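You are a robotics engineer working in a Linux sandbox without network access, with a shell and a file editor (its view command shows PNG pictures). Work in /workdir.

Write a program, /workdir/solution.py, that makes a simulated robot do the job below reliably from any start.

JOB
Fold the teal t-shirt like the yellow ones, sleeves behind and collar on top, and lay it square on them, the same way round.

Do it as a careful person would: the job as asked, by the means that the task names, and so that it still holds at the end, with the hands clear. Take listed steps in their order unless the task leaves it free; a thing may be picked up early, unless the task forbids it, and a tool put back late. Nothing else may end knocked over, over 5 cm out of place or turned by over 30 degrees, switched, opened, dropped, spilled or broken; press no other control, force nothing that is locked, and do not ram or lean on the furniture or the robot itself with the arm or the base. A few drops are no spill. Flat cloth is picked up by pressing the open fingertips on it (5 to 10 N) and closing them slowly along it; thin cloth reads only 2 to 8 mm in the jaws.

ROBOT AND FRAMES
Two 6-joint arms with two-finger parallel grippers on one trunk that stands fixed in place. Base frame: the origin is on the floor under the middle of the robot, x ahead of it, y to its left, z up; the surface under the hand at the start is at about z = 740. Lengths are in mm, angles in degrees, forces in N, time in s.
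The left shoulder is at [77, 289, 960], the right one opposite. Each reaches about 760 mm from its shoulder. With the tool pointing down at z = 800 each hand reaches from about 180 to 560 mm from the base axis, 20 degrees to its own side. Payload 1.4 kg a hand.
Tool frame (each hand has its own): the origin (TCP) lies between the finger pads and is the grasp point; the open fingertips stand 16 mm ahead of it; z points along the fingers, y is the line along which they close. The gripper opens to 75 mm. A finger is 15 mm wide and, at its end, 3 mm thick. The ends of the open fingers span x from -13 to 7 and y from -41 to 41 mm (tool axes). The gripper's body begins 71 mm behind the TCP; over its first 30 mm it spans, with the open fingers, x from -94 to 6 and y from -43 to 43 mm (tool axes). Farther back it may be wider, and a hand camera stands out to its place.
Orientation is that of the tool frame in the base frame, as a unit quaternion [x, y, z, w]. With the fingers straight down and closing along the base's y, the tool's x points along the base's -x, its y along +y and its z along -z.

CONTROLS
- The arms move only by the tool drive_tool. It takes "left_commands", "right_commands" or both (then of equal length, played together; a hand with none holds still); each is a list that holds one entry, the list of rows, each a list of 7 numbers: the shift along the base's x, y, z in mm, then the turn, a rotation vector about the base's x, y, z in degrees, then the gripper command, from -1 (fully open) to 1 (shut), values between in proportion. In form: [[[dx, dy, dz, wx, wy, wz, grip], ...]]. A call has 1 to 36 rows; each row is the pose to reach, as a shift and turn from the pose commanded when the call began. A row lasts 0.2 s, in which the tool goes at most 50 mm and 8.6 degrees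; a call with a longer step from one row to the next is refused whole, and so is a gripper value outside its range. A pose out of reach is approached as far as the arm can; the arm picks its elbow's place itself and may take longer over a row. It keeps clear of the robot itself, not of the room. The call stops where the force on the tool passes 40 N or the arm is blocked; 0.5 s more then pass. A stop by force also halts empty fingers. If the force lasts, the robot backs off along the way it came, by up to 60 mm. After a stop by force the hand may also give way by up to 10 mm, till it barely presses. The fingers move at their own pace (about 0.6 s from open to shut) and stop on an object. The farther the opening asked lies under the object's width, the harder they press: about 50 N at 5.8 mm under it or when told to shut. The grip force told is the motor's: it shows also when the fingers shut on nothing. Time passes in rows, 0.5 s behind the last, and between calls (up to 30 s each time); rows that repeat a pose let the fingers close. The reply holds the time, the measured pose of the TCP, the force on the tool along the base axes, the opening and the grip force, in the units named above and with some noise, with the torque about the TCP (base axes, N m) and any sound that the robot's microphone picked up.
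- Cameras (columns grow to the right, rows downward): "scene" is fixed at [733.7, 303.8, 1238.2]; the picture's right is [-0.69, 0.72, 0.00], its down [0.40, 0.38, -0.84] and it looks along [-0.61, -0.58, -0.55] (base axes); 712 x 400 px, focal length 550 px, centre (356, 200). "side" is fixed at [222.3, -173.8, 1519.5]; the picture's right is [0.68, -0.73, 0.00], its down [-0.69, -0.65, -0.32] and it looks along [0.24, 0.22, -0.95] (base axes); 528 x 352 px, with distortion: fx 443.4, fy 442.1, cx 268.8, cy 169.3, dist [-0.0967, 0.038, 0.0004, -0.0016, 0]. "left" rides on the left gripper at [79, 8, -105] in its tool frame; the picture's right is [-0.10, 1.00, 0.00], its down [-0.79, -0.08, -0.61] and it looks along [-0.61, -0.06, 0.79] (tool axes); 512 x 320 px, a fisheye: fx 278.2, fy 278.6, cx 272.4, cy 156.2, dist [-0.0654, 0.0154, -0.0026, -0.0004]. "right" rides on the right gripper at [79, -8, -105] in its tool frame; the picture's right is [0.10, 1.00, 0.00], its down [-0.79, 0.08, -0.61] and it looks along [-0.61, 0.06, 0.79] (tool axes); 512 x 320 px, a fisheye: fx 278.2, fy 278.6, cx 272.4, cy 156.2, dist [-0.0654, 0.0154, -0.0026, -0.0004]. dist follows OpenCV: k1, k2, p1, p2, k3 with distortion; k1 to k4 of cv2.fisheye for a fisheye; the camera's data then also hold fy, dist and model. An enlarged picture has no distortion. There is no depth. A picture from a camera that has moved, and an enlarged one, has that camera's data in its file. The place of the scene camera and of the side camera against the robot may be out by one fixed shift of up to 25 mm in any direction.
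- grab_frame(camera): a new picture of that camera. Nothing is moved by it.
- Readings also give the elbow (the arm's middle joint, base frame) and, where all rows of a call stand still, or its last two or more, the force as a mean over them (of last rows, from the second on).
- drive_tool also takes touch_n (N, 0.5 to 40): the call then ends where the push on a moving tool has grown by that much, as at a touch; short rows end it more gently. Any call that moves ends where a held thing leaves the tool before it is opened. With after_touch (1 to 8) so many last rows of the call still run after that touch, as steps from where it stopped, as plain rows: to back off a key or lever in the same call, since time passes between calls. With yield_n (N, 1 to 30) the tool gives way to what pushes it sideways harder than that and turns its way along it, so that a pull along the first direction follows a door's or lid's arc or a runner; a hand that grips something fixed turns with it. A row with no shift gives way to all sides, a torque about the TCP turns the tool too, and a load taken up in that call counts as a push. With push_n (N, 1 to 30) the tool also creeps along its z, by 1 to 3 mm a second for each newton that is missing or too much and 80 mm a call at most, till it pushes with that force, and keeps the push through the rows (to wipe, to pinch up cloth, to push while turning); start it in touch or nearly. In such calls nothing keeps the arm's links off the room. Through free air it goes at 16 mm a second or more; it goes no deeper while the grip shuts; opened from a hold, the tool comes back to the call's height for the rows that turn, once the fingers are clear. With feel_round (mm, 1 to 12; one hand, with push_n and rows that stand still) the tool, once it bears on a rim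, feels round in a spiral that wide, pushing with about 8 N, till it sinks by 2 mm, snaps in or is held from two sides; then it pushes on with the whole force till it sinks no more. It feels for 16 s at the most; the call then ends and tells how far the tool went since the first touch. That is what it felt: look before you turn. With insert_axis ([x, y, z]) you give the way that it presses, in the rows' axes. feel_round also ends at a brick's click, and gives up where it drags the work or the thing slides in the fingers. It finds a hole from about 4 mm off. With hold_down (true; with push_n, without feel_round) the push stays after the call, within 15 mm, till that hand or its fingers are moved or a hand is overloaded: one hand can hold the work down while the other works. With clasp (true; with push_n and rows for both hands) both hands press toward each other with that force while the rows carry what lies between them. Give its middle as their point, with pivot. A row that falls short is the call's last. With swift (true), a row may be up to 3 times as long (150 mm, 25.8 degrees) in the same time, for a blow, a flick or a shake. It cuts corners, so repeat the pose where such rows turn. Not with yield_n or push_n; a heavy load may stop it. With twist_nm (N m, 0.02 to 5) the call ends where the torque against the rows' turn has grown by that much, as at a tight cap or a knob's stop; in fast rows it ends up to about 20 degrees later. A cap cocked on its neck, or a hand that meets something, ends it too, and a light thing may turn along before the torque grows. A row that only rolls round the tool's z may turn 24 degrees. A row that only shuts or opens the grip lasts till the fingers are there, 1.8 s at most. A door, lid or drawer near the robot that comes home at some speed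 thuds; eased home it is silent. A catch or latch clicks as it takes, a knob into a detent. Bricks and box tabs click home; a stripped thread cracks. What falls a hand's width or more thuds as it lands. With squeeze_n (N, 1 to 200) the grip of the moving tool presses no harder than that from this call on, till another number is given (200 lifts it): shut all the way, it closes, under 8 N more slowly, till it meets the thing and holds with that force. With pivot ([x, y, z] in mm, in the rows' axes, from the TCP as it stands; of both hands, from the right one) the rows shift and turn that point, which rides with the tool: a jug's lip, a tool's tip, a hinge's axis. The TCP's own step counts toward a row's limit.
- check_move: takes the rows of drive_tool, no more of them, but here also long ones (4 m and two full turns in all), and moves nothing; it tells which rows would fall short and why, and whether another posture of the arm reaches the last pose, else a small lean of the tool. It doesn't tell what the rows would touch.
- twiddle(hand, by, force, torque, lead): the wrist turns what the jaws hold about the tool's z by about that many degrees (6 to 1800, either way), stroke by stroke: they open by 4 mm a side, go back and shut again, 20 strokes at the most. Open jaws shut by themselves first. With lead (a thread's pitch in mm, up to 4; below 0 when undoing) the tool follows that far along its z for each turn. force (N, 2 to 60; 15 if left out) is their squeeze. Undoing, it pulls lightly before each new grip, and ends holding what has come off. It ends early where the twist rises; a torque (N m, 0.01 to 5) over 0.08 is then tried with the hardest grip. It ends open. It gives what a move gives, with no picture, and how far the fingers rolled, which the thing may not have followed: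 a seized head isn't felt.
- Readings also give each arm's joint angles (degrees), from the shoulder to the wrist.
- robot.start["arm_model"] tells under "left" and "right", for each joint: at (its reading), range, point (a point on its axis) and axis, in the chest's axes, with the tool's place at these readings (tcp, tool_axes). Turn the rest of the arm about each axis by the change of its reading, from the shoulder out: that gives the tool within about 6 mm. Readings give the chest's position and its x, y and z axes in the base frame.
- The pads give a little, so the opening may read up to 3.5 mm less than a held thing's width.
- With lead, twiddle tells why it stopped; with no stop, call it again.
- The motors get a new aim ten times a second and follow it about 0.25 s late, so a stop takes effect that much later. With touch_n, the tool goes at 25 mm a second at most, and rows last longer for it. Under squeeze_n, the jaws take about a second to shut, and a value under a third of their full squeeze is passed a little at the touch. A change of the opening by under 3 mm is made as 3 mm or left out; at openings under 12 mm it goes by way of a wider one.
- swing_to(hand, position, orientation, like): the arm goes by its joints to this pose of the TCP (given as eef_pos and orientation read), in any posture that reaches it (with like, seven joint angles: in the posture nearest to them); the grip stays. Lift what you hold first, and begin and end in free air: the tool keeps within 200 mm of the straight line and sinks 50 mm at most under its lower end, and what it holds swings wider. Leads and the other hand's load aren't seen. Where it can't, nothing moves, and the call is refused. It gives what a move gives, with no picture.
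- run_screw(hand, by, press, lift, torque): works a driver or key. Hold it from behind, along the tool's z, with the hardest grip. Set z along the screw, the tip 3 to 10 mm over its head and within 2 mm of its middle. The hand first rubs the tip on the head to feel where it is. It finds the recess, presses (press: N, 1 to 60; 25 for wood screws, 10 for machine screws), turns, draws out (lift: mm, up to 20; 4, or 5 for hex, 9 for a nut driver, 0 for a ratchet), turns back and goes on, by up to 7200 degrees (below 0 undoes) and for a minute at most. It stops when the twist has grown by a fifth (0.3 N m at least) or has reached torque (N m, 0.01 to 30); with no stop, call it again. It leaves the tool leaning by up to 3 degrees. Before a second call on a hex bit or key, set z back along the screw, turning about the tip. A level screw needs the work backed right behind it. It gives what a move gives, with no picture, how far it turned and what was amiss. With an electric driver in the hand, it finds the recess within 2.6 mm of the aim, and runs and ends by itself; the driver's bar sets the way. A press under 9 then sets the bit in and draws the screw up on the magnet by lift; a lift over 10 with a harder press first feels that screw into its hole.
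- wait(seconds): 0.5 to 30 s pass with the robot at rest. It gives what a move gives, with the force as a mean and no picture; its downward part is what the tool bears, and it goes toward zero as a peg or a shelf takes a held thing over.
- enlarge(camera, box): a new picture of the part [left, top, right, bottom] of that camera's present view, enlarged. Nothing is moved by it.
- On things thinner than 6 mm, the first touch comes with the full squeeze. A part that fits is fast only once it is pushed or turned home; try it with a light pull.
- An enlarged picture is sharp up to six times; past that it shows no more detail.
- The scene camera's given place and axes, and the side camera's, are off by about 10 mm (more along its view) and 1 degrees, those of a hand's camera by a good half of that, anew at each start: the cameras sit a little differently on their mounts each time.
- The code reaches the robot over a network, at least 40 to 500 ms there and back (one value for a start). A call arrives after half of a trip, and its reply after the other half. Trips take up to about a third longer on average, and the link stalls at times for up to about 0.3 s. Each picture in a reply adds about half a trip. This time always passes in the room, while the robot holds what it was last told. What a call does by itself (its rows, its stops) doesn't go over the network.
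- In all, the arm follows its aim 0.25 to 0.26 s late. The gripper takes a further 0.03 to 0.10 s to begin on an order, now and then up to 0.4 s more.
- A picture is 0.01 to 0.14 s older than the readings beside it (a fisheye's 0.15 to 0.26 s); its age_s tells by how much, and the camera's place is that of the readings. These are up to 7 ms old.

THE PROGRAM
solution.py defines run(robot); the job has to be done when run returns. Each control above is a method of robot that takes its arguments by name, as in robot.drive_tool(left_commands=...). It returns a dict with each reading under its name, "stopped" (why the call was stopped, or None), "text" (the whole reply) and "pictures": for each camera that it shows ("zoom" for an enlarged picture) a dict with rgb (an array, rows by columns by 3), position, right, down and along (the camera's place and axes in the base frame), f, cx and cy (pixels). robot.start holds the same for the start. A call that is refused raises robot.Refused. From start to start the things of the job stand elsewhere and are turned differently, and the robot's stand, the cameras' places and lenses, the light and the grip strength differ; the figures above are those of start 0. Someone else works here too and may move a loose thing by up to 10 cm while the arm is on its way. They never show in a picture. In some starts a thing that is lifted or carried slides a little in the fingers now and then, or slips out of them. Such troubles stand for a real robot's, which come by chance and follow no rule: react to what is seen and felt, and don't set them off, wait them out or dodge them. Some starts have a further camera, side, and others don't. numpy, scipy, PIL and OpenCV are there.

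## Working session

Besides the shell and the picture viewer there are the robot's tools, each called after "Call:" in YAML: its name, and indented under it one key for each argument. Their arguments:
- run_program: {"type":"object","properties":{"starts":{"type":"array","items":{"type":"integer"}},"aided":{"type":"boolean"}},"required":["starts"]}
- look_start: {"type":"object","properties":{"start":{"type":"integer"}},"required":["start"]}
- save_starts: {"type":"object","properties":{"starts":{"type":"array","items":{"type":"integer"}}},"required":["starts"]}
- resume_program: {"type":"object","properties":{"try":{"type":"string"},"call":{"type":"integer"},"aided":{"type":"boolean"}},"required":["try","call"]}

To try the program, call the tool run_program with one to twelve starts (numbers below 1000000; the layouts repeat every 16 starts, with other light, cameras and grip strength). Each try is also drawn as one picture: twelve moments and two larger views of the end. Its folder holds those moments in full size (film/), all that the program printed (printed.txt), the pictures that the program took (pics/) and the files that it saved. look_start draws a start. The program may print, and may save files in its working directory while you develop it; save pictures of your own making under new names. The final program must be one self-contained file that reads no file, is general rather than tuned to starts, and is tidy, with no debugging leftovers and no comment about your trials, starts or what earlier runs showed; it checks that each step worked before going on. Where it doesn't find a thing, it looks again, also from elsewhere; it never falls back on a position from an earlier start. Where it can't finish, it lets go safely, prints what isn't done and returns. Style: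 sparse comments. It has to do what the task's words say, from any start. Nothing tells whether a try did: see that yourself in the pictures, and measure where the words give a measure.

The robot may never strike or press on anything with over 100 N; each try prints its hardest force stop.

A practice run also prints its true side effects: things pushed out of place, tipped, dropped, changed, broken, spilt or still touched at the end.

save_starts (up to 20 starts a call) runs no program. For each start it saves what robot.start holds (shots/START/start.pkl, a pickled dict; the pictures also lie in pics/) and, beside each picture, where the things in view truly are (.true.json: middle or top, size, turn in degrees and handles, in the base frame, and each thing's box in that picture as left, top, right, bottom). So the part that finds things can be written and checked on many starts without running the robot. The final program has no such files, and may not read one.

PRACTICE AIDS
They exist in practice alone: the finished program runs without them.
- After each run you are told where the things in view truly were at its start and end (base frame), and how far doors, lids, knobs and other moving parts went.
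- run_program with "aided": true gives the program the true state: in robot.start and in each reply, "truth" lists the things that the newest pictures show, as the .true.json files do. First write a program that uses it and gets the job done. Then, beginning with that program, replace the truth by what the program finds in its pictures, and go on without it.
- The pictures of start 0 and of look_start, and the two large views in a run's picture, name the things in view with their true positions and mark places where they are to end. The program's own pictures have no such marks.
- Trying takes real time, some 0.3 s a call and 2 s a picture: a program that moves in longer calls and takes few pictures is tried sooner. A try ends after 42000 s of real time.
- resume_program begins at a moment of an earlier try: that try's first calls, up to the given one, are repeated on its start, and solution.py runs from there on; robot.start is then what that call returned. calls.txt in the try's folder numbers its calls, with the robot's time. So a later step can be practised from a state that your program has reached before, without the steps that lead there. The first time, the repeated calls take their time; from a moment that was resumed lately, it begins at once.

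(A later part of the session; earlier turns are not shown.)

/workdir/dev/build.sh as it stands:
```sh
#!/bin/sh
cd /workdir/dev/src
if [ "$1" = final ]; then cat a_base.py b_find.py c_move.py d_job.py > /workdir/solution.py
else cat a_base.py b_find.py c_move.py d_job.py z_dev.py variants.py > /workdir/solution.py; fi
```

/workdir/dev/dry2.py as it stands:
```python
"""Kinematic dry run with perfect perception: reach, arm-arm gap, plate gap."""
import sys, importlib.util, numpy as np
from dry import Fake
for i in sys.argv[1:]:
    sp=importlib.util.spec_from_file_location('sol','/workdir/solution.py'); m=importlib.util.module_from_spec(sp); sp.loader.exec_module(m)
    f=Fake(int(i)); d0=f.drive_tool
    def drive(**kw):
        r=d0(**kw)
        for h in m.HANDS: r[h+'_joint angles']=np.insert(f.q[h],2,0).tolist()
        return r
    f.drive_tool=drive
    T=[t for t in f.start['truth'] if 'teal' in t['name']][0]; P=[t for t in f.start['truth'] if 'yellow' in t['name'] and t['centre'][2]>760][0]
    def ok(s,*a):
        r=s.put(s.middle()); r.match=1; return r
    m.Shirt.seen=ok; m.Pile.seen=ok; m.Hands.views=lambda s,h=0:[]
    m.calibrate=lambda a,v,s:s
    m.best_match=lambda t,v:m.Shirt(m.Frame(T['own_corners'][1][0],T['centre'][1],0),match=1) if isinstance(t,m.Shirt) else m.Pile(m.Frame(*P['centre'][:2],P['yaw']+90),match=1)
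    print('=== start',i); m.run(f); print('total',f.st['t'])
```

```bash
cd /workdir/dev; sed -i "s/{'left': -30, 'right': 10}/{'left': -30, 'right': 0}/; s/grips = {'left': (110, 20), 'right': (-150, -20)}/grips = {'left': (110, 35), 'right': (-150, -40)}/" src/d_job.py; ./build.sh; OMP_NUM_THREADS=1 python3 dry2.py $(seq 0 15) | grep -A1 -E "^===|DRY|Not done|Trace|Error|total|check_stack" | grep -v -E "^--|^layout|TRUTH" | cut -c1-170
```

```text
=== start 0
[40] find<check_stack rows=8 t=122.2 real=2 | l [333, -15, 958] e=[1, -1, -2] F=[1, 0, 0] w=75.0 | r [335, -264, 961] e=[3, 0, 1] F=[-1, 0, -1] w=75.0  
   FOUND the stack pile [ 367. -139.] 5.0 lower=[0. 0. 0.] match=1.00
total 140.0
=== start 1
[45] find<check_stack rows=8 t=133.8 real=2 | l [340, 11, 958] e=[1, -1, -2] F=[1, 0, 0] w=75.0 | r [341, -237, 961] e=[3, 0, 1] F=[-1, 1, 0] w=75.0  
   FOUND the stack pile [ 374. -112.] 11.0 lower=[0. 0. 0.] match=1.00
total 164.8
=== start 2
Not done: [295. 296. 752.] is out of reach
[14] let_go<run rows=9 t=41.2 real=1 | l [308, 295, 872] e=[6, -1, 10] F=[-1, 0, 0] w=75.0 | r [305, -76, 873] e=[3, 6, 11] F=[0, 0, 0] w=75.0  
total 41.2
=== start 3
[45] find<check_stack rows=7 t=134.8 real=2 | l [319, 10, 958] e=[0, -2, -2] F=[0, 1, 0] w=75.0 | r [322, -241, 961] e=[3, -2, 1] F=[-1, 0, 0] w=75.0  
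   FOUND the stack pile [ 354. -113.] -3.0 lower=[0. 0. 0.] match=1.00
total 164.8
=== start 4
[45] find<check_stack rows=8 t=134.6 real=2 | l [320, 10, 958] e=[0, -2, -2] F=[0, 0, 0] w=75.0 | r [324, -240, 961] e=[4, -2, 1] F=[1, 0, 0] w=75.0  
   FOUND the stack pile [ 355. -113.] -6.0 lower=[0. 0. 0.] match=1.00
total 163.8
=== start 5
Not done: [295. 296. 752.] is out of reach
[14] let_go<run rows=9 t=41.0 real=1 | l [308, 295, 872] e=[6, -1, 10] F=[0, 0, 0] w=75.0 | r [305, -76, 873] e=[3, 6, 11] F=[0, 0, 1] w=75.0  
total 41.0
=== start 6
[40] find<check_stack rows=8 t=122.2 real=2 | l [341, 9, 958] e=[0, -1, -2] F=[0, 0, 0] w=75.0 | r [344, -242, 961] e=[4, -2, 1] F=[0, 0, 0] w=75.0  
   FOUND the stack pile [ 375. -115.] -5.0 lower=[0. 0. 0.] match=1.00
total 138.8
=== start 7
Not done: [295. 296. 752.] is out of reach
[14] let_go<run rows=9 t=41.0 real=1 | l [308, 295, 872] e=[6, -1, 10] F=[0, 0, 0] w=75.0 | r [305, -76, 873] e=[3, 6, 11] F=[0, 0, -1] w=75.0  
total 41.0
=== start 8
[45] find<check_stack rows=9 t=132.4 real=2 | l [343, 13, 958] e=[1, -1, -2] F=[0, 0, 0] w=75.0 | r [344, -235, 961] e=[3, 0, 1] F=[1, 0, 0] w=75.0  
   FOUND the stack pile [ 377. -110.] 17.0 lower=[0. 0. 0.] match=1.00
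total 162.8
=== start 9
[40] find<check_stack rows=8 t=123.0 real=2 | l [330, -15, 958] e=[0, -1, -2] F=[0, 0, 0] w=75.0 | r [332, -267, 961] e=[3, -3, 1] F=[0, -1, 0] w=75.0  
   FOUND the stack pile [ 364. -139.] -1.0 lower=[0. 0. 0.] match=1.00
total 140.6
=== start 10
Not done: [295. 296. 752.] is out of reach
[14] let_go<run rows=9 t=40.8 real=1 | l [308, 295, 872] e=[6, -1, 10] F=[-1, 0, 0] w=75.0 | r [305, -76, 873] e=[3, 6, 11] F=[0, 1, 0] w=75.0  
total 40.8
=== start 11
[45] find<check_stack rows=7 t=135.8 real=2 | l [335, -16, 958] e=[0, -1, -2] F=[0, 0, -1] w=75.0 | r [337, -267, 961] e=[3, -3, 1] F=[0, 0, 0] w=75.0  
   FOUND the stack pile [ 369. -139.] -2.0 lower=[0. 0. 0.] match=1.00
total 152.6
=== start 12
[45] find<check_stack rows=8 t=133.6 real=2 | l [341, 11, 958] e=[1, -1, -2] F=[-1, 0, -1] w=75.0 | r [343, -240, 961] e=[3, -2, 1] F=[0, -1, 0] w=75.0  
   FOUND the stack pile [ 375. -113.] 6.0 lower=[0. 0. 0.] match=1.00
total 149.6
=== start 13
[45] find<check_stack rows=8 t=133.2 real=2 | l [321, 8, 958] e=[1, -2, -2] F=[0, 0, 0] w=75.0 | r [323, -242, 961] e=[3, -2, 1] F=[0, 0, 1] w=75.0  
   FOUND the stack pile [ 355. -115.] 7.0 lower=[0. 0. 0.] match=1.00
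total 149.2
=== start 14
[40] find<check_stack rows=7 t=121.8 real=2 | l [333, 9, 958] e=[0, -2, -2] F=[-1, 1, 0] w=75.0 | r [336, -241, 961] e=[3, -2, 1] F=[0, 1, 0] w=75.0  
   FOUND the stack pile [ 368. -114.] -3.0 lower=[0. 0. 0.] match=1.00
total 138.4
=== start 15
[45] find<check_stack rows=8 t=134.2 real=2 | l [318, 9, 958] e=[0, -2, -2] F=[1, 0, 0] w=75.0 | r [321, -241, 961] e=[3, -2, 1] F=[0, 0, 0] w=75.0  
   FOUND the stack pile [ 353. -114.] 0.0 lower=[0. 0. 0.] match=1.00
total 164.0
```

```bash
cd /workdir/dev; ls; cat build.sh; wc -l src/*.py; cat src/a_base.py
```

```text
build.sh
cal.py
cal2.py
cal3.py
cal4.py
cal5.py
cal6.py
cal7.py
cam.py
col.py
dry.py
dry2.py
e1.py
e2.py
e3.py
e4.py
e5.py
e6.py
kin.py
lib0.py
lib1.py
mont.py
src
t_cal.py
t_f.py
t_f2.py
t_p1.py
t_p2.py
t_prep.py
t_s.py
t_util.py
tops.py
vis.py
#!/bin/sh
cd /workdir/dev/src
if [ "$1" = final ]; then cat a_base.py b_find.py c_move.py d_job.py > /workdir/solution.py
else cat a_base.py b_find.py c_move.py d_job.py z_dev.py variants.py > /workdir/solution.py; fi
  209 src/a_base.py
  122 src/b_find.py
  105 src/c_move.py
  348 src/d_job.py
    1 src/variants.py
   57 src/z_dev.py
  842 total
from collections import namedtuple

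import cv2
import numpy as np
from scipy.ndimage import map_coordinates
from scipy.optimize import least_squares
from scipy.spatial.transform import Rotation

HANDS = ('left', 'right')
SIDE = {'left': 1, 'right': -1}
TABLE = 740.0
TIP = np.array([0, 0, 16.0])
UP = np.array([0, 0, 1.0])


def mirrored(half):
    half = np.array(half, float)
    return np.vstack([half, half[-2:0:-1] * [1, -1]])


# Outlines in mm, u towards the collar and v across: the open shirt from its hem, a folded one from its middle.
SHIRT = mirrored([(1, 0), (1, 166.5), (220, 167), (267, 167), (252, 206), (344, 261), (351, 256), (410, 153),
                  (428, 107), (433, 95), (438, 82), (444, 67), (457, 55), (447, 42), (442, 22), (441, 0)])
FOLDED = mirrored([(-111, 0), (-107, 72), (-98, 85), (15, 91.5), (86, 92), (94, 84), (99, 62), (110, 55),
                   (102, 32), (96, 0)])
MIDDLE = 229.0
LAYER = 21.0


class Trouble(Exception):
    """The job cannot go on."""


def spin(vector):
    return cv2.Rodrigues(np.radians(np.array(vector, float)))[0]


def angles(matrix):
    return np.degrees(cv2.Rodrigues(matrix)[0].ravel())


def hand_axes(yaw, tilt=0.0):
    """Fingers down, turned by yaw, with the tips swung away from the camera's side by tilt."""
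    return spin([0, 0, yaw]) @ spin([0, 180 - tilt, 0])


class Frame:
    """A place and heading on the table."""

    def __init__(self, x, y, yaw):
        self.place, self.yaw, self.axes = np.array([x, y], float), yaw, spin([0, 0, yaw])

    def __call__(self, u=0.0, v=0.0, height=0.0):
        return np.r_[self.place, TABLE] + self.axes @ [u, v, height]

    def moved(self, u, v=0.0, turn=0.0):
        return Frame(*self(u, v)[:2], self.yaw + turn)

    def local(self, points):
        return (points[..., :2] - self.place) @ self.axes[:2, :2]

    def world(self, points):
        return points @ self.axes[:2, :2].T + self.place


def distance(points, polygon):
    """Distance of each point from a polygon's edge, negative inside."""
    a, b = polygon, np.roll(polygon, -1, axis=0)
    ab, ap = b - a, points[:, None] - a
    t = np.clip((ap * ab).sum(2) / ((ab * ab).sum(1) + 1e-9), 0, 1)
    gap = np.linalg.norm(ap - t[..., None] * ab, axis=2).min(1)
    across = (a[:, 1] > points[:, 1:]) != (b[:, 1] > points[:, 1:])
    inside = (across & (ap[..., 0] < ab[:, 0] * ap[..., 1] / (ab[:, 1] + 1e-9))).sum(1) % 2
    return np.where(inside, -gap, gap)


class Arm:
    """Kinematics of one arm: where it reads at given joint angles, and where it truly is."""

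    JOINTS = [0, 1, 3, 4, 5, 6]
    SAG = np.array([0, 0, -0.5, 4.5, 9.5, 0]) / 1000
    FRICTION = np.array([0.26, 1.05, 0.92, 0.65, 0.7, 0.58])
    DROOP = np.array([0, 0, 0.3, 0, 0, 0])
    # Likely size of each fault: joint offsets, shift of the arm, turn and shift of the camera.
    SPREAD = np.array([0.4, 0.3, 0.5, 4, 2, 3.5, 1.5, 1.5, 1.5, 0.45, 0.45, 0.45, 5, 5, 6])

    def __init__(self, model, chest):
        self.zero = np.array(model['at'])[self.JOINTS]
        self.low, self.high = (np.array(model['range'])[self.JOINTS] + [3, -3]).T
        self.low[2] = 20
        self.points = np.array(model['point'])[self.JOINTS] + chest
        self.axes = np.array(model['axis'])[self.JOINTS]
        self.axes /= np.linalg.norm(self.axes, axis=1, keepdims=True)
        self.tool = Rotation.from_matrix(np.array(model['tool_axes']).T).as_matrix()
        self.tip = np.array(model['tcp']) + chest + self.tool @ TIP
        self.fault = np.zeros(len(self.SPREAD))
        ahead = np.array([350, self.points[0, 1], 885])
        tip, _, points, axes = self.chain(self.solve(ahead, hand_axes(0), self.zero, self.chain)[0])
        self.lever = np.radians(np.cross(axes, tip - points).T)

    def chain(self, q):
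        turn, shift, points, axes = np.eye(3), np.zeros(3), [], []
        for point, axis, angle in zip(self.points, self.axes, q - self.zero):
            points.append(turn @ point + shift)
            axes.append(turn @ axis)
            turn = turn @ spin(axis * angle)
            shift = points[-1] - turn @ point
        return turn @ self.tip + shift, turn @ self.tool, np.array(points), np.array(axes)

    def actual(self, q):
        tip, tool, points, axes = self.chain(q)
        out = tip + tool @ [-15, 0, -136] - points
        weight = out[:, 0] * axes[:, 1] - out[:, 1] * axes[:, 0]
        tip, tool, points, axes = self.chain(q + self.fault[:6] + self.SAG * weight)
        shift = self.fault[6:9] + [1, 0, 2.5] - self.lever @ self.fault[:6]
        return tip + shift, tool, points + shift, axes

    def error(self, q):
        """The turn and shift from a place on the hand as read to its true place."""
        (tip, tool), (true_tip, true_tool) = self.chain(q)[:2], self.actual(q)[:2]
        turn = true_tool @ tool.T
        return turn, true_tip - turn @ tip

    def solve(self, tip, tool, q, pose_of):
        """Joint angles for a pose, and whether they reach it."""
        last = np.inf
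        for _ in range(30):
            at, now, points, axes = pose_of(q)
            miss = np.r_[tip - at, 200 * np.radians(angles(tool @ now.T))]
            size = np.linalg.norm(miss)
            if size < 0.2 or abs(last - size) < 0.05:
                break
            lever = np.vstack([np.cross(axes, at - points).T, 200 * axes.T])
            step = np.degrees(np.linalg.solve(lever.T @ lever + 100 * np.eye(6), lever.T @ miss))
            q, last = np.clip(q + step * min(1, 20 / abs(step).max()), self.low, self.high), size
        return q, size < 1.5

    def leaned(self, tip, tool, level=False):
        """The tool, leaned outwards as far as reach needs; with level, both fingertips stay at one height."""
        out = tip - self.points[0]
        hinge = np.array([out[1], -out[0], 0]) / np.linalg.norm(out[:2])
        if level:
            hinge = tool[:, 1] * np.sign(hinge @ tool[:, 1])
        q = self.zero
        for lean in range(0, 70, 3):
            q, reached = self.solve(tip, spin(hinge * lean) @ tool, q, self.actual)
            if reached:
                return spin(hinge * lean) @ tool
        raise Trouble(f'{tip.round()} is out of reach')


class View:
    """A hand camera's picture, sorted into teal, yellow and table pixels."""

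    def __init__(self, picture, arm, q):
        self.picture, self.arm, self.q = picture, arm, q
        self.focal = np.array([picture['f'], picture['fy']])
        self.centre = np.array([picture['cx'], picture['cy']]) - 0.5
        self.angles = np.linspace(0, 1.3, 200)
        self.radii = self.angles * (1 + sum(k * self.angles ** (2 * i + 2) for i, k in enumerate(picture['dist'])))
        r, g, b = cv2.split(cv2.GaussianBlur(np.asarray(picture['rgb'], np.float32), (0, 0), 0.9))
        self.blue, self.green = (b - r) / (r + g + b + 30), (2 * g - r - b) / (r + g + b + 30)
        kinds = {'teal': self.blue > 0.055, 'yellow': self.blue < -0.14, 'table': abs(self.blue + 0.035) < 0.075}
        self.mask = {k: cv2.morphologyEx(np.uint8(m & (self.green > 0.04)), cv2.MORPH_OPEN, np.ones((3, 3)))
                     for k, m in kinds.items()}
        self.place()

    def place(self):
        turn, shift = self.arm.error(self.q)
        axes = np.array([self.picture[k] for k in ('right', 'down', 'along')], float).T
        self.at = turn @ (self.picture['position'] + axes @ self.arm.fault[12:]) + shift
        self.axes = turn @ axes @ spin(self.arm.fault[9:12])

    def rays(self, pixels):
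        flat = (pixels - self.centre) / self.focal
        radius = np.linalg.norm(flat, axis=1) + 1e-9
        angle = np.interp(radius, self.radii, self.angles)
        return np.c_[flat * (np.sin(angle) / radius)[:, None], np.cos(angle)]

    def ground(self, rays, height):
        rays = rays @ self.axes.T
        return self.at[:2] + rays[:, :2] * ((TABLE + height - self.at[2]) / np.minimum(rays[:, 2], -0.05))[:, None]

    def outline(self, colour, most):
        """Rays to the places where a colour borders on the table."""
        mask = self.mask[colour]
        rings = [c[::2, 0] for c in cv2.findContours(mask, cv2.RETR_EXTERNAL, cv2.CHAIN_APPROX_NONE)[0]
                 if cv2.contourArea(c) > 60]
        if not rings:
            return np.zeros((0, 3))
        pixels = np.vstack(rings)
        soft = cv2.GaussianBlur(np.float32(mask), (0, 0), 2)
        normal = -np.stack([cv2.Sobel(soft, -1, 1, 0), cv2.Sobel(soft, -1, 0, 1)], -1)[pixels[:, 1], pixels[:, 0]]
        normal /= np.linalg.norm(normal, axis=1, keepdims=True) + 1e-9
        steps = np.arange(-3.5, 4.6, 0.5)
        line = pixels[:, None] + normal[:, None] * steps[:, None]

        def read(image, order):
            return map_coordinates(image, [line[..., 1], line[..., 0]], order=order)

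        good = (read(mask, 0)[:, 0] > 0) & read(self.mask['table'], 0)[:, -2:].all(1)
        good &= read(self.green, 1).min(1) > 0.035
        blue = read(self.blue, 1)
        share = np.clip((blue - blue[:, -1:]) / (blue[:, :1] - blue[:, -1:] + 1e-9), 0, 1)
        rays = self.rays((pixels + normal * (steps[0] + 0.5 * share.sum(1, keepdims=True) - 0.25))[good])
        rays = rays[(rays @ self.axes.T)[:, 2] < -0.35]
        return rays[np.linspace(0, len(rays) - 1, min(most, len(rays))).astype(int)]
```

```bash
cd /workdir/dev; cat src/b_find.py
```

```text
def robust_fit(misses, start, scales, prior):
    """Least squares in which points that miss by more than a shrinking scale count less and less."""
    x = np.array(start, float)
    for scale in scales:
        weight = 1 / np.sqrt(1 + (misses(x) / scale) ** 2)
        x = least_squares(lambda y: np.r_[weight * misses(y), prior(y)], x, x_scale='jac', max_nfev=5).x
    return x


def border(views, colours, heights, most):
    """The outline of these colours against the table, as seen at each height."""
    rays = [np.vstack([view.outline(colour, most) for colour in colours]) for view in views]
    return [np.vstack([view.ground(r, height) for view, r in zip(views, rays)]) for height in heights]


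class Shirt:
    """The teal shirt on the table. edges: how far its left and right side lie from the middle line."""

    STATIONS = [0, 220, 430]
    OPEN = 300.0

    def __init__(self, frame, edges=((OPEN,) * 3,) * 2, match=0.0):
        self.frame, self.edges, self.match = frame, np.array(edges, float), match

    def outline(self):
        left, right = (np.interp(SHIRT[:, 0], self.STATIONS, side) for side in self.edges)
        return np.c_[SHIRT[:, 0], np.clip(SHIRT[:, 1], -right, left)]

    def middle(self):
        """The frame in the middle of the shirt as it lies, along it."""
        if self.edges.max() > 200:
            return self.frame.moved(MIDDLE)
        slope, off = np.polyfit(np.array(self.STATIONS) - MIDDLE, (self.edges[0] - self.edges[1]) / 2, 1)
        return self.frame.moved(MIDDLE, off, np.degrees(np.arctan(slope)))

    def put(self, middle):
        return Shirt(middle.moved(-MIDDLE), self.edges)

    def seen(self, views, scales=(40, 12, 4)):
        points, = border(views, ['teal'], [3 if self.edges.min() > 200 else 6], 100)
        if len(points) < 30:
            return Shirt(self.frame, self.edges)

        def shirt(x):
            return Shirt(Frame(*x[:3]), x[3:].reshape(2, 3))

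        def misses(x):
            return distance(Frame(*x[:3]).local(points), shirt(x).outline())

        start = np.r_[self.frame.place, self.frame.yaw, self.edges.ravel()]
        x = robust_fit(misses, start, scales, lambda x: (x - start) * np.r_[0.1, 0.1, 0.4, [0.4] * 6])
        found = shirt(x)
        found.match = np.mean(abs(misses(x)) < 9)
        return found

    def guesses(self, views):
        points, = border(views, ['teal'], [3], 100)
        return [self.put(frame) for frame in all_headings(points)]


class Pile:
    """The yellow shirts: the top one's frame, and the lower one's offset from it."""

    def __init__(self, frame, lower=(0, 0, 0), loaded=False, match=0.0):
        self.frame, self.lower, self.loaded, self.match = frame, np.array(lower, float), loaded, match

    def middle(self):
        return self.frame

    def put(self, middle):
        return Pile(middle, self.lower, self.loaded)

    def seen(self, views, scales=(40, 12, 4)):
        heights = [12, 12 + LAYER] + [2.7 * LAYER] * self.loaded
        layers = border(views, ['yellow'] + ['teal'] * self.loaded, heights, 80)
        if len(layers[0]) < 30:
            return self.put(self.frame)

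        def misses(x):
            top = Frame(*x[:3])
            frames = top.moved(*x[3:]), top, top
            return np.min([distance(f.local(points), FOLDED) for f, points in zip(frames, layers)], axis=0)

        start = np.r_[self.frame.place, self.frame.yaw, self.lower]
        x = robust_fit(misses, start, scales, lambda x: (x - start) * [0.1, 0.1, 0.2, 0.5, 0.5, 1.5])
        return Pile(Frame(*x[:3]), x[3:], self.loaded, np.mean(abs(misses(x)) < (18 if self.loaded else 5)))

    def guesses(self, views):
        points, = border(views, ['yellow'], [LAYER], 80)
        return [self.put(frame) for frame in all_headings(points)]


def all_headings(points):
    if len(points) < 30:
        return []
    centre = np.percentile(points, [5, 95], axis=0).mean(0)
    return [Frame(*centre, yaw) for yaw in range(-135, 181, 45)]


def best_match(thing, views):
    """The thing wherever it fits best, whatever its place was."""
    return max([guess.seen(views, (60, 25, 10, 4)) for guess in thing.guesses(views)] + [thing.put(thing.middle())],
               key=lambda found: found.match)


def calibrate(arms, views, shirt):
    """Fits the faults of both arms and the open shirt's place to its outline in all views."""
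    rays = [view.outline('teal', 60) for view in views]

    def misses(x):
        for arm, fault in zip(arms, x[3:].reshape(2, -1)):
            arm.fault = fault * Arm.SPREAD
        for view in views:
            view.place()
        points = np.vstack([view.ground(r, 3) for view, r in zip(views, rays)])
        return distance(Frame(*x[:3]).local(points), SHIRT)

    start = np.r_[shirt.frame.place, shirt.frame.yaw, np.concatenate([arm.fault / Arm.SPREAD for arm in arms])]
    x = robust_fit(misses, start, (40, 15, 6, 2.5, 2), lambda x: 2.5 * x[3:])
    return Shirt(Frame(*x[:3]), match=np.mean(abs(misses(x)) < 4))
```

```bash
cd /workdir/dev; cat src/c_move.py; cat src/z_dev.py; cat src/variants.py
```

```text
Stop = namedtuple('Stop', 'tip tool jaws rows', defaults=(None, None, 1))


class Hands:
    """Takes the fingertips through true poses, driving each joint ahead by its friction."""

    def __init__(self, robot):
        self.robot, self.reading = robot, robot.start
        chest = np.array(self.reading['chest position'])
        self.arms = {hand: Arm(self.reading['arm_model'][hand], chest) for hand in HANDS}
        self.jaws = {hand: self.width(hand) for hand in HANDS}
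        self.sent, self.q, self.way, self.last_row = {}, {}, {}, {}
        for hand in HANDS:
            self.take_over(hand)

    def width(self, hand):
        return self.reading[hand + '_gripper_width']

    def load(self, hand):
        return self.reading[hand + '_contact_force'][2]

    def joints(self, hand):
        return np.array(self.reading[hand + '_joint angles'])[Arm.JOINTS]

    def as_read(self, hand):
        tool = Rotation.from_quat(self.reading[hand + '_orientation']).as_matrix()
        return self.reading[hand + '_eef_pos'] + tool @ TIP, tool

    def tip(self, hand):
        turn, shift = self.arms[hand].error(self.joints(hand))
        return turn @ self.as_read(hand)[0] + shift

    def goal(self, hand):
        return Stop(*self.arms[hand].actual(self.q[hand])[:2])

    def take_over(self, hand):
        """Goes on from the measured pose."""
        arm = self.arms[hand]
        self.sent[hand] = self.as_read(hand)
        self.q[hand] = arm.solve(*self.sent[hand], self.joints(hand), arm.chain)[0]
        self.way[hand], self.last_row[hand] = np.zeros(6), np.r_[self.q[hand], self.jaws[hand]]

    def views(self, hands=HANDS):
        return [View(self.robot.grab_frame(camera=hand)['pictures'][hand], self.arms[hand], self.joints(hand))
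                for hand in hands]

    def plan_leg(self, stops, pace):
        """Rows of joint angles and jaw width that take each hand straight to its stop, together."""
        legs, count = {}, 1
        for hand, stop in stops.items():
            start = self.goal(hand)
            tool = start.tool if stop.tool is None else self.arms[hand].leaned(stop.tip, stop.tool)
            shift, turn = stop.tip - start.tip, angles(tool @ start.tool.T)
            legs[hand] = start, shift, turn, self.jaws[hand], self.jaws[hand] if stop.jaws is None else stop.jaws
            count = max(count, stop.rows, np.linalg.norm(shift) / pace, np.linalg.norm(turn) / 7.5)
        count, rows = int(np.ceil(count)), []
        for share in np.arange(1, count + 1) / count:
            rows.append({})
            for hand, (start, shift, turn, jaws, new_jaws) in legs.items():
                arm = self.arms[hand]
                q = arm.solve(start.tip + share * shift, spin(share * turn) @ start.tool, self.q[hand], arm.actual)[0]
                self.way[hand] = np.clip(self.way[hand] + (q - self.q[hand]) / 0.25, -1, 1)
                self.q[hand], self.jaws[hand] = q, jaws + share * (new_jaws - jaws)
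                rows[-1][hand] = np.r_[q + self.way[hand] * arm.FRICTION - arm.DROOP, self.jaws[hand]]
        return rows

    def short_rows(self, rows):
        """The rows as poses, split where a step would be too long."""
        poses = []
        for row in rows:
            size = 1.0
            for hand in row:
                (a, tool_a), (b, tool_b) = (self.arms[hand].chain(r[hand][:6])[:2] for r in (self.last_row, row))
                size = max(size, np.linalg.norm(b - a) / 46, np.linalg.norm(angles(tool_b @ tool_a.T)) / 8.3)
            for share in np.linspace(0, 1, int(np.ceil(size)) + 1)[1:]:
                mixed = {hand: self.last_row[hand] + share * (row[hand] - self.last_row[hand]) for hand in row}
                poses.append({hand: (*self.arms[hand].chain(r[:6])[:2], r[6]) for hand, r in mixed.items()})
            self.last_row.update(row)
        return poses

    def move(self, paths, pace=42):
        """Plays each hand's stops at up to pace mm a row; tells whether the hands got through."""
        rows = [row for stops in zip(*paths.values()) for row in self.plan_leg(dict(zip(paths, stops)), pace)]
        poses = self.short_rows(rows)
        for first in range(0, len(poses), 36):
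            part, commands = poses[first:first + 36], {}
            for hand in paths:
                tip, tool = self.sent[hand]
                commands[hand + '_commands'] = [[
                    np.r_[p - r @ TIP - tip + tool @ TIP, angles(r @ tool.T), np.clip(1 - w / 37.5, -1, 1)].tolist()
                    for p, r, w in (pose[hand] for pose in part)]]
                self.sent[hand] = part[-1][hand][:2]
            self.reading = self.robot.drive_tool(**commands)
            short = [hand for hand in paths if np.linalg.norm(self.as_read(hand)[0] - self.sent[hand][0]) > 50]
            if self.reading['stopped'] or short:
                for hand in paths:
                    self.take_over(hand)
                return False
        return True


def both(path):
    return {hand: path(hand) for hand in HANDS}




import sys, json, time, pickle, traceback
class Spy:
    def __init__(s, robot):
        s.r=robot; s.start=robot.start; s.Refused=robot.Refused; s.n=0; s.t0=time.time(); s.teal=None; s.pile={}; s.job=None; s.dry=type(robot).__name__=='Fake'; s.eat(robot.start); s.qs={}
    def eat(s,r):
        for t in r.get('truth',[]):
            if 'teal' in t['name']: s.teal=t
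            if 'yellow' in t['name']: s.pile[int(t['centre'][2]>760)]=(*t['centre'][:2],t['yaw']+90)
    def grab_frame(s,camera):
        r=s.r.grab_frame(camera=camera); s.n+=1; s.eat(r); return r
    def drive_tool(s,**kw):
        r=s.r.drive_tool(**kw); s.n+=1; H=s.job.hands; H.reading=r
        f=sys._getframe(2); names=[]
        while f and len(names)<3:
            if f.f_code.co_name not in('go','<lambda>','wrapped','pose_for_picture'): names.append(f.f_code.co_name)
            f=f.f_back
        rows=len(next(iter(kw.values()))[0])
        o=f"[{s.n}] {'<'.join(names[:2])} rows={rows} t={r['t']} real={time.time()-s.t0:.0f}"
        for h in HANDS:
            if h+'_commands' in kw: o+=f" | {h[0]} {H.tip(h).round().astype(int).tolist()} e={(H.tip(h)-H.goal(h).tip).round().astype(int).tolist()} F={np.round(r[h+'_contact_force']).astype(int).tolist()} w={r[h+'_gripper_width']}"
        extra=[l for l in r.get('text','').split('\n') if not l.startswith(('left','right','chest','t:','truth'))]
        print(o,r['stopped'] or '',' '.join(extra)[:600],flush=True); return r
    def truth(s):
        t=s.teal or {}
        print('      TRUTH',json.dumps({k:v for k,v in t.items() if k not in('box','name','corners')}).replace('.0','').replace(' ',''),'pile',s.pile.get(1),s.pile.get(0),flush=True)
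def show(x):
    if isinstance(x,Shirt): m=x.middle(); return f'shirt hem={x.frame.place.round()} yaw={x.frame.yaw:.1f} mid={m.place.round()} {m.yaw:.1f} edges={x.edges.round().astype(int).tolist()} match={x.match:.2f}'
    return f'pile {x.frame.place.round()} {x.frame.yaw:.1f} lower={x.lower.round()} match={x.match:.2f}'
def wrap(cls,name,after):
    f=getattr(cls,name)
    def wrapped(*a,**k):
        r=f(*a,**k); after(r,*a); return r
    setattr(cls,name,wrapped)
LAYOUTS=[(394,-444),(423,-389),(411,-293),(341,-395),(332,-368),(523,-301),(352,-383),(306,-248),(423,-310),(359,-445),(322,-283),(359,-427),(399,-347),(381,-324),(354,-378),(356,-334)]
_run=run
def run(robot):
    spy=Spy(robot); VIEWS=[]
    if not spy.dry: sys.stdout=open('log.txt','w')
    if 1 in spy.pile:
        K=int(np.argmin([np.hypot(x-spy.pile[1][0],y-spy.pile[1][1]) for x,y in LAYOUTS])); v=VARIANTS.get(K,{}); globals().update(v); print('layout',K,v)
    init=Job.__init__
    def i2(s,r): spy.job=s; init(s,r)
    Job.__init__=i2
    wrap(Hands,'views',lambda r,*a:VIEWS.extend((spy.n-len(r)+1+i,'left' if v.arm is spy.job.hands.arms['left'] else 'right',v.q,{k:(cv2.imencode('.png',np.asarray(x))[1] if k=='rgb' else x) for k,x in v.picture.items()}) for i,v in enumerate(r)))
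    wrap(Job,'find',lambda r,*a:(print('   FOUND',a[2],show(r)),spy.truth()))
    wrap(Job,'survey',lambda r,j:(print('   SURVEY',show(j.shirt),show(j.pile),[a.fault.round(1).tolist() for a in j.hands.arms.values()]),spy.truth()))
    for c in(Shirt,Pile): wrap(c,'seen',lambda r,*a:print('      hover',show(r)) if a[2:]==((12,4),) else None)
    for n in SNAP: wrap(Job,n,lambda r,*a:None if spy.dry else (spy.grab_frame('scene'),print('      scene pic',spy.n),spy.truth()))
    try: _run(spy)
    except Exception: traceback.print_exc(file=sys.stdout)
    if not spy.dry:
        for c in('scene','right'): spy.grab_frame(c)
        spy.truth(); pickle.dump((robot.start['arm_model'],robot.start['chest position'],{h:a.fault for h,a in spy.job.hands.arms.items()},VIEWS),open('views.pkl','wb'))
    sys.stdout.flush()
SNAP=['carry','check_stack']
VARIANTS={}
```

```bash
cd /workdir/dev; cat src/d_job.py; cat dry2.py
```

```text
CLOTH = 4.0
NEAR_FOLD, FAR_FOLD = 88.0, 92.0
FOLD_GRIPS = {'left': 402.0, 'right': 30.0}
FOLD_JAWS = 48.0
CROSS_FOLD, CROSS_GRIP, CROSS_JAWS = 210.0, 62.0, 65.0
CARRY = 150.0
LAY_END = -82.0
STEER_RADIUS = 230.0


def steered(frame, turn, way):
    """Where the pile gets to on an arc that turns it, pushed along (way 1) or against (-1) its v."""
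    pivot = -way * np.sign(turn) * STEER_RADIUS
    return frame.moved(pivot, 0, turn).moved(-pivot)


def clear_of(pile, shirt, middle, gap):
    """The middle, shifted left until the shirt keeps this gap from the pile."""
    yellow = pile.frame.world(FOLDED)
    while True:
        teal = middle.moved(-MIDDLE).world(shirt.outline())
        if min(distance(teal, yellow).min(), distance(yellow, teal).min()) >= gap:
            return middle
        middle = Frame(*middle.place + [0, 3], middle.yaw)


class Job:
    def __init__(self, robot):
        self.hands = Hands(robot)
        self.shirt = self.pile = self.home = None

    def run(self):
        self.survey()
        start = self.shirt.middle().place
        work_x = 465 + 0.3 * max(0, start[0] - 472)
        self.turn_across(Frame(work_x, start[1] + 35, 90))
        self.fold_near_side()
        self.fold_far_side()
        self.turn_back(Frame(work_x - 5, min(140, start[1] + 180), 0))
        self.fetch_pile()
        self.lay_on_pile()
        self.check_stack()
        self.return_pile()

    def go(self, paths, pace=42):
        if not self.hands.move(paths, pace):
            raise Trouble(f"an arm did not get through ({self.hands.reading['stopped'] or 'it fell short'})")

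    # Looking

    def survey(self):
        """Finds shirt and pile, and learns from the shirt's outline where the hands truly are."""
        hands = self.hands
        views = [View(hands.reading['pictures'][hand], hands.arms[hand], hands.joints(hand)) for hand in HANDS]
        for _ in range(3):
            shirt = best_match(Shirt(Frame(0, 0, 0)), views[-2:])
            y0 = np.clip(shirt.middle().place[1], -120, 120) / 2
            for x, y, z, yaw, tilt in [(330, 150, 840, 0, 0), (350, 130, 835, 60, 0), (560, 120, 830, -35, 25),
                                       (450, 150, 835, -90, 25), (300, 130, 850, -90, 0), (400, 180, 960, -80, 5)]:
                self.pose_for_picture(both(lambda hand: Stop(
                    np.array([x, y0 + SIDE[hand] * y, z]), hand_axes(SIDE[hand] * yaw, tilt), 75)))
                views += hands.views()
            self.shirt = calibrate(hands.arms.values(), views, best_match(shirt, views[-2:] + views[:2]))
            if self.shirt.match > 0.7:
                break
            for arm in hands.arms.values():
                arm.fault[:] = 0
            views = hands.views()
        else:
            raise Trouble('no teal shirt lying open was found')
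        self.pile = best_match(Pile(Frame(380, -340, 0)), views[1::2])
        if self.pile.match < 0.7:
            self.pile = self.find_pile()
        if abs(self.pile.frame.yaw) > 45:
            raise Trouble("the pile's collar does not point away from the robot")

    def pose_for_picture(self, stops):
        self.go({hand: [stop, Stop(stop.tip)] for hand, stop in stops.items()})

    def find(self, thing, name, stances, least):
        """Looks from one stance after another until the thing's outline is matched."""
        for stance in stances:
            self.pose_for_picture(stance)
            views = self.hands.views(stance)
            found = thing.seen(views)
            if found.match < least:
                found = max(found, best_match(thing, views), key=lambda t: t.match)
            if found.match >= least:
                return found
        raise Trouble(f'{name} is not seen as it should lie')

    def stances(self, middle, apart):
        x, y = middle.place
        return [both(lambda hand: Stop(np.array([x - back, y + SIDE[hand] * apart, z]),
                                       hand_axes(-SIDE[hand] * yaw), 75))
                for back, z, yaw in [(35, 960, 80), (70, 990, 45), (50, 1000, 0)]]

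    def find_shirt(self, name):
        middle = self.shirt.middle()
        apart = 125 + 60 * abs(np.sin(np.radians(middle.yaw)))
        self.shirt = self.find(self.shirt, name, self.stances(middle, apart), 0.7)

    def find_pile(self):
        x, y = self.pile.frame.place
        stances = [{'right': Stop(np.array([min(x + ahead, 520), y + aside, 960]), hand_axes(yaw), 75)}
                   for ahead, aside, yaw in [(30, -30, 0), (0, -90, 60), (0, 60, -45)]]
        return self.find(self.pile, 'the yellow pile', stances, 0.7)

    def hover(self, thing, spots, find_again):
        """Brings the hands over their spots on a thing, following it if it is no longer where it was seen."""
        for _ in range(3):
            stops = spots(thing)
            self.pose_for_picture({hand: stop._replace(tip=stop.tip + 85 * UP) for hand, stop in stops.items()})
            again = thing.seen(self.hands.views(stops), (12, 4))
            shift = max(np.linalg.norm(stop.tip - stops[hand].tip) for hand, stop in spots(again).items())
            if again.match > 0.6 and shift < 12:
                break
            thing = find_again()
        return thing

    def hover_over_shirt(self, spots):
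        def find_again():
            self.find_shirt('the shirt')
            return self.shirt

        self.shirt = self.hover(self.shirt, spots, find_again)
        return spots(self.shirt)

    # Handling cloth

    def level(self, hand, tip, tool, jaws):
        return Stop(tip, self.hands.arms[hand].leaned(tip, tool, level=True), jaws)

    def press(self, spots, depth):
        self.go({hand: [stop._replace(tip=stop.tip + 14 * UP), Stop(stop.tip + 5 * UP),
                        Stop(stop.tip - depth * UP, rows=3)] for hand, stop in spots.items()})

    def pinch(self, spots_on, drift):
        """Presses both hands on the cloth and gathers a ridge of it between the fingers of each."""
        hands = self.hands
        for depth in (5, 8, 11, 11):
            spots = self.hover_over_shirt(spots_on)
            self.press(spots, depth)
            self.go(both(lambda hand: [Stop(hands.goal(hand).tip + drift, jaws=0, rows=5),
                                       Stop(hands.goal(hand).tip + drift)]))
            if self.holding():
                return spots
            self.let_go()
            self.find_shirt('the shirt')
        raise Trouble('the cloth could not be pinched')

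    def holding(self):
        return all(1.5 < self.hands.width(hand) < 20 for hand in HANDS)

    def let_go(self, jaws=25):
        def path(hand):
            tip, tool = self.hands.goal(hand)[:2]
            back = -tool[:, 2]
            return [Stop(tip + 2 * back, jaws=max(jaws, self.hands.width(hand))), Stop(tip + 5 * back, rows=2),
                    Stop(tip + 40 * back), Stop(tip + 40 * back + 60 * UP, tool)]

        self.hands.move(both(path))

    def slide(self, goal, grips, hand_yaw, height, lateness):
        """Turns and shifts the shirt on the table under both hands."""
        def spots(middle, depth=0):
            return both(lambda hand: self.level(hand, middle(*grips[hand], height - depth),
                                                hand_axes(middle.yaw + hand_yaw[hand]), 75))

        self.press(self.hover_over_shirt(lambda shirt: spots(shirt.middle())), 7)
        start = self.shirt.middle()
        turn = goal.yaw - start.yaw
        goal = clear_of(self.pile, self.shirt, goal, 25)
        course = []
        for share in np.linspace(0, 1, 3 + int(abs(turn) / 8.5))[1:]:
            place = start.place + (goal.place - start.place) * [share, share ** lateness]
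            middle = Frame(*place, start.yaw + share * turn * 1.02)
            course.append(spots(clear_of(self.pile, self.shirt, middle, 10 * min(1, 3 * share)), 7))
        self.go(both(lambda hand: [stops[hand] for stops in course] + [
            course[-1][hand], course[-1][hand]._replace(tip=course[-1][hand].tip + 85 * UP)]), 30)
        self.shirt = self.shirt.put(goal)

    def bring_shirt(self, goal, name, *how):
        for _ in range(3):
            self.slide(goal, *how)
            self.find_shirt(name)
            middle = self.shirt.middle()
            if abs(middle.yaw - goal.yaw) < 10 and np.linalg.norm(middle.place - goal.place) < 45:
                return
        raise Trouble(f'{name} could not be turned')

    def turn_across(self, goal):
        grips = {'left': (110, 115), 'right': (-120, -115)}
        self.bring_shirt(goal, 'the open shirt', grips, {'left': -35, 'right': -35}, CLOTH, 1)

    def turn_back(self, goal):
        grips = {'left': (110, 35), 'right': (-150, -40)}
        self.bring_shirt(goal, 'the narrowed shirt', grips, {'left': -30, 'right': 0}, CLOTH + 3, 3)

    def fold_spots(self, v):
        def spots(shirt):
            return both(lambda hand: self.level(
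                hand, shirt.frame(FOLD_GRIPS[hand], v, CLOTH),
                hand_axes(shirt.frame.yaw - 90 - 90 * SIDE[hand]), FOLD_JAWS))

        return spots

    def fold(self, frame, course):
        """Carries the pinched line along (v, height, lean), so that the flap trails in under the shirt."""
        def path(hand):
            tool = hand_axes(frame.yaw - 90 - 90 * SIDE[hand])
            return [Stop(frame(FOLD_GRIPS[hand] + 3 * SIDE[hand], v, height), spin(frame.axes[:, 0] * lean) @ tool)
                    for v, height, lean in course]

        self.go(both(path), 24)
        if not self.holding():
            raise Trouble('the shirt slipped from the fingers')
        self.let_go()

    def fold_near_side(self):
        self.pinch(self.fold_spots(NEAR_FOLD), -UP)
        frame = Frame(295 + NEAR_FOLD, self.shirt.middle().place[1], 90).moved(-MIDDLE)
        lifted = frame.local(self.shirt.frame(MIDDLE, NEAR_FOLD))[1] - 15
        self.fold(frame, [(lifted, 35, 0)] + [(NEAR_FOLD - back, height, -30) for back, height in
                                              [(155, 170), (125, 125), (70, 70), (27, 27), (0, 12)]])
        self.shirt = Shirt(frame, [[NEAR_FOLD] * 3, [Shirt.OPEN] * 3])
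        self.find_shirt('the shirt with one side folded')

    def fold_far_side(self):
        self.pinch(self.fold_spots(-FAR_FOLD), self.shirt.frame.axes[:, 1] * FOLD_JAWS / 2)
        course = [(32, 30, 0), (74, 80, 0), (159, 170, 0), (124, 140, 0), (59, 70, 6), (16, 27, 8), (2, 12, 8)]
        self.fold(self.shirt.frame, [(back - FAR_FOLD, height, lean) for back, height, lean in course])
        self.shirt = Shirt(self.shirt.frame, [self.shirt.edges[0], [FAR_FOLD] * 3])
        self.find_shirt('the shirt with both sides folded')

    def cross_stop(self, hand, frame, height, lean, half=CROSS_GRIP):
        tool = frame.axes @ spin([0, -lean, 0]) @ hand_axes(-90 * SIDE[hand], 25)
        return Stop(frame(0, SIDE[hand] * half, height), tool)

    def lay_on_pile(self):
        """Lifts the narrowed shirt by its middle and draws it, doubled, onto the pile from behind."""
        def spots(shirt):
            line = shirt.middle().moved(CROSS_FOLD - MIDDLE)
            return both(lambda hand: self.cross_stop(hand, line, CLOTH + 4, 0)._replace(jaws=CROSS_JAWS))

        self.pinch(spots, 3 * self.shirt.frame.axes[:, 0])
        line, pile = self.shirt.middle().moved(CROSS_FOLD - MIDDLE), self.pile.frame
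        trail = np.sqrt(max(0, 190 ** 2 - (CARRY + 10) ** 2))
        ahead = max(155, line.local(pile(100, 90))[0] + trail + 15)
        lean = np.clip((pile(LAY_END)[0] - 225) / 1.5, 0, 25)
        top = 2 * LAYER
        course = [(line.moved(10), 30, 0), (line.moved(ahead / 2), 0.65 * CARRY, 25),
                  (line.moved(ahead), CARRY + 10, 42), (pile.moved(135 + trail), CARRY + 10, 45)]
        self.carry(course, 24)
        course = [(pile.moved(100), CARRY + 5, 35), (pile.moved(LAY_END + 120), CARRY + 5, 35),
                  (pile.moved(LAY_END + 55), 0.4 * (top + 20) + 0.6 * (CARRY + 5), lean + 5),
                  (pile.moved(LAY_END + 15), top + 35, lean + 3), (pile.moved(LAY_END), top + 24, lean)]
        self.carry(course, 20)
        self.let_go(35)
        self.pile = Pile(pile, self.pile.lower, loaded=True)

    def carry(self, course, pace):
        self.go(both(lambda hand: [self.cross_stop(hand, *place, CROSS_GRIP + 3) for place in course]), pace)
        if not self.holding():
            raise Trouble('the shirt slipped from the fingers')

    def check_stack(self):
        self.pile = self.find(self.pile, 'the stack', self.stances(self.pile.frame, 125), 0.5)

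    # Moving the pile

    def park_left(self):
        self.go({'left': [Stop(np.array([330, 300, 950.0]), hand_axes(-60, 10), 75)]})

    def push(self, way, turn=0.0, length=0.0):
        """Pushes the pile by its side, with the open fingers of the right hand, along an arc or straight."""
        hands = self.hands
        along, jaws = (52 * way * np.sign(turn), 55) if turn else (-3, 75)

        def stop(frame, gap, height=12):
            return Stop(frame(along, -way * (90 + gap), height), hand_axes(frame.yaw - 90 * way, -10), jaws)

        def find_again():
            self.pile = self.find_pile()
            return self.pile

        self.pile = self.hover(self.pile, lambda pile: {'right': stop(pile.frame, 35, 50)}, find_again)
        start = self.pile.frame
        self.home = self.home or start
        self.go({'right': [stop(start, 35, 45), stop(start, 35)._replace(rows=3)]})
        if hands.tip('right')[2] > TABLE + 25:
            raise Trouble('something lies beside the pile')
        course = [steered(start, share * turn, way).moved(0, share * way * length) for share in np.linspace(0, 1, 5)]
        end = course[-1]
        hands.move({'right': [stop(frame, 0) for frame in course] + [stop(end, 0), stop(end, 25)]}, 18)
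        self.go({'right': [Stop(hands.goal('right').tip + 130 * UP, hands.goal('right').tool)]})
        self.pile = self.pile.put(end)
        find_again()

    def steer_pile(self, goal, slack, square):
        """Pushes the pile to within slack of the goal along x; with square, to the goal's heading too."""
        way = np.sign(goal.place[1] - self.pile.frame.place[1])
        for _ in range(5):
            pile = self.pile.frame

            def left_after(turn):
                bend = steered(pile, turn, way)
                target = steered(goal, bend.yaw - goal.yaw, -way) if square else goal
                return bend.local(target.place) * [1, way]

            def cost(turn):
                miss, length = left_after(turn)
                return max(0, abs(miss) - slack) + 0.5 * abs(turn) + 3 * max(0, -length)

            turn = min([0] + [t for t in range(-30, 31) if abs(t) >= 3 and -13 <= pile.yaw + t <= 22], key=cost)
            length, skew = left_after(0)[1], goal.yaw - pile.yaw
            if turn:
                self.push(way, turn=turn)
            elif length > 15:
                self.push(way, length=length)
            elif square and abs(skew) > 5 and length > -25:
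                self.push(way, turn=skew)
            else:
                break

    def fetch_pile(self):
        """Brings the pile beside the shirt, where both hands reach over it."""
        self.park_left()
        self.pile = self.find_pile()
        goal = Frame(365, self.shirt.middle().place[1] - 250, 0)
        self.steer_pile(goal, 12, False)
        if abs(self.pile.frame.place[1] - goal.place[1]) > 40:
            raise Trouble('the pile could not be brought within reach')

    def return_pile(self):
        self.park_left()
        self.steer_pile(self.home, 10, True)
        if np.linalg.norm(self.pile.frame.place - self.home.place) > 45:
            raise Trouble('the pile is not back in its place')


def run(robot):
    job = Job(robot)
    try:
        job.run()
    except (Trouble, robot.Refused) as trouble:
        print('Not done:', trouble)
        job.let_go(75)
"""Kinematic dry run with perfect perception: reach, arm-arm gap, plate gap."""
import sys, importlib.util, numpy as np
from dry import Fake
for i in sys.argv[1:]:
    sp=importlib.util.spec_from_file_location('sol','/workdir/solution.py'); m=importlib.util.module_from_spec(sp); sp.loader.exec_module(m)
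    f=Fake(int(i)); d0=f.drive_tool
    def drive(**kw):
        r=d0(**kw)
        for h in m.HANDS: r[h+'_joint angles']=np.insert(f.q[h],2,0).tolist()
        return r
    f.drive_tool=drive
    T=[t for t in f.start['truth'] if 'teal' in t['name']][0]; P=[t for t in f.start['truth'] if 'yellow' in t['name'] and t['centre'][2]>760][0]
    def ok(s,*a):
        r=s.put(s.middle()); r.match=1; return r
    m.Shirt.seen=ok; m.Pile.seen=ok; m.Hands.views=lambda s,h=0:[]
    m.calibrate=lambda a,v,s:s
    m.best_match=lambda t,v:m.Shirt(m.Frame(T['own_corners'][1][0],T['centre'][1],0),match=1) if isinstance(t,m.Shirt) else m.Pile(m.Frame(*P['centre'][:2],P['yaw']+90),match=1)
    print('=== start',i); m.run(f); print('total',f.st['t'])
```

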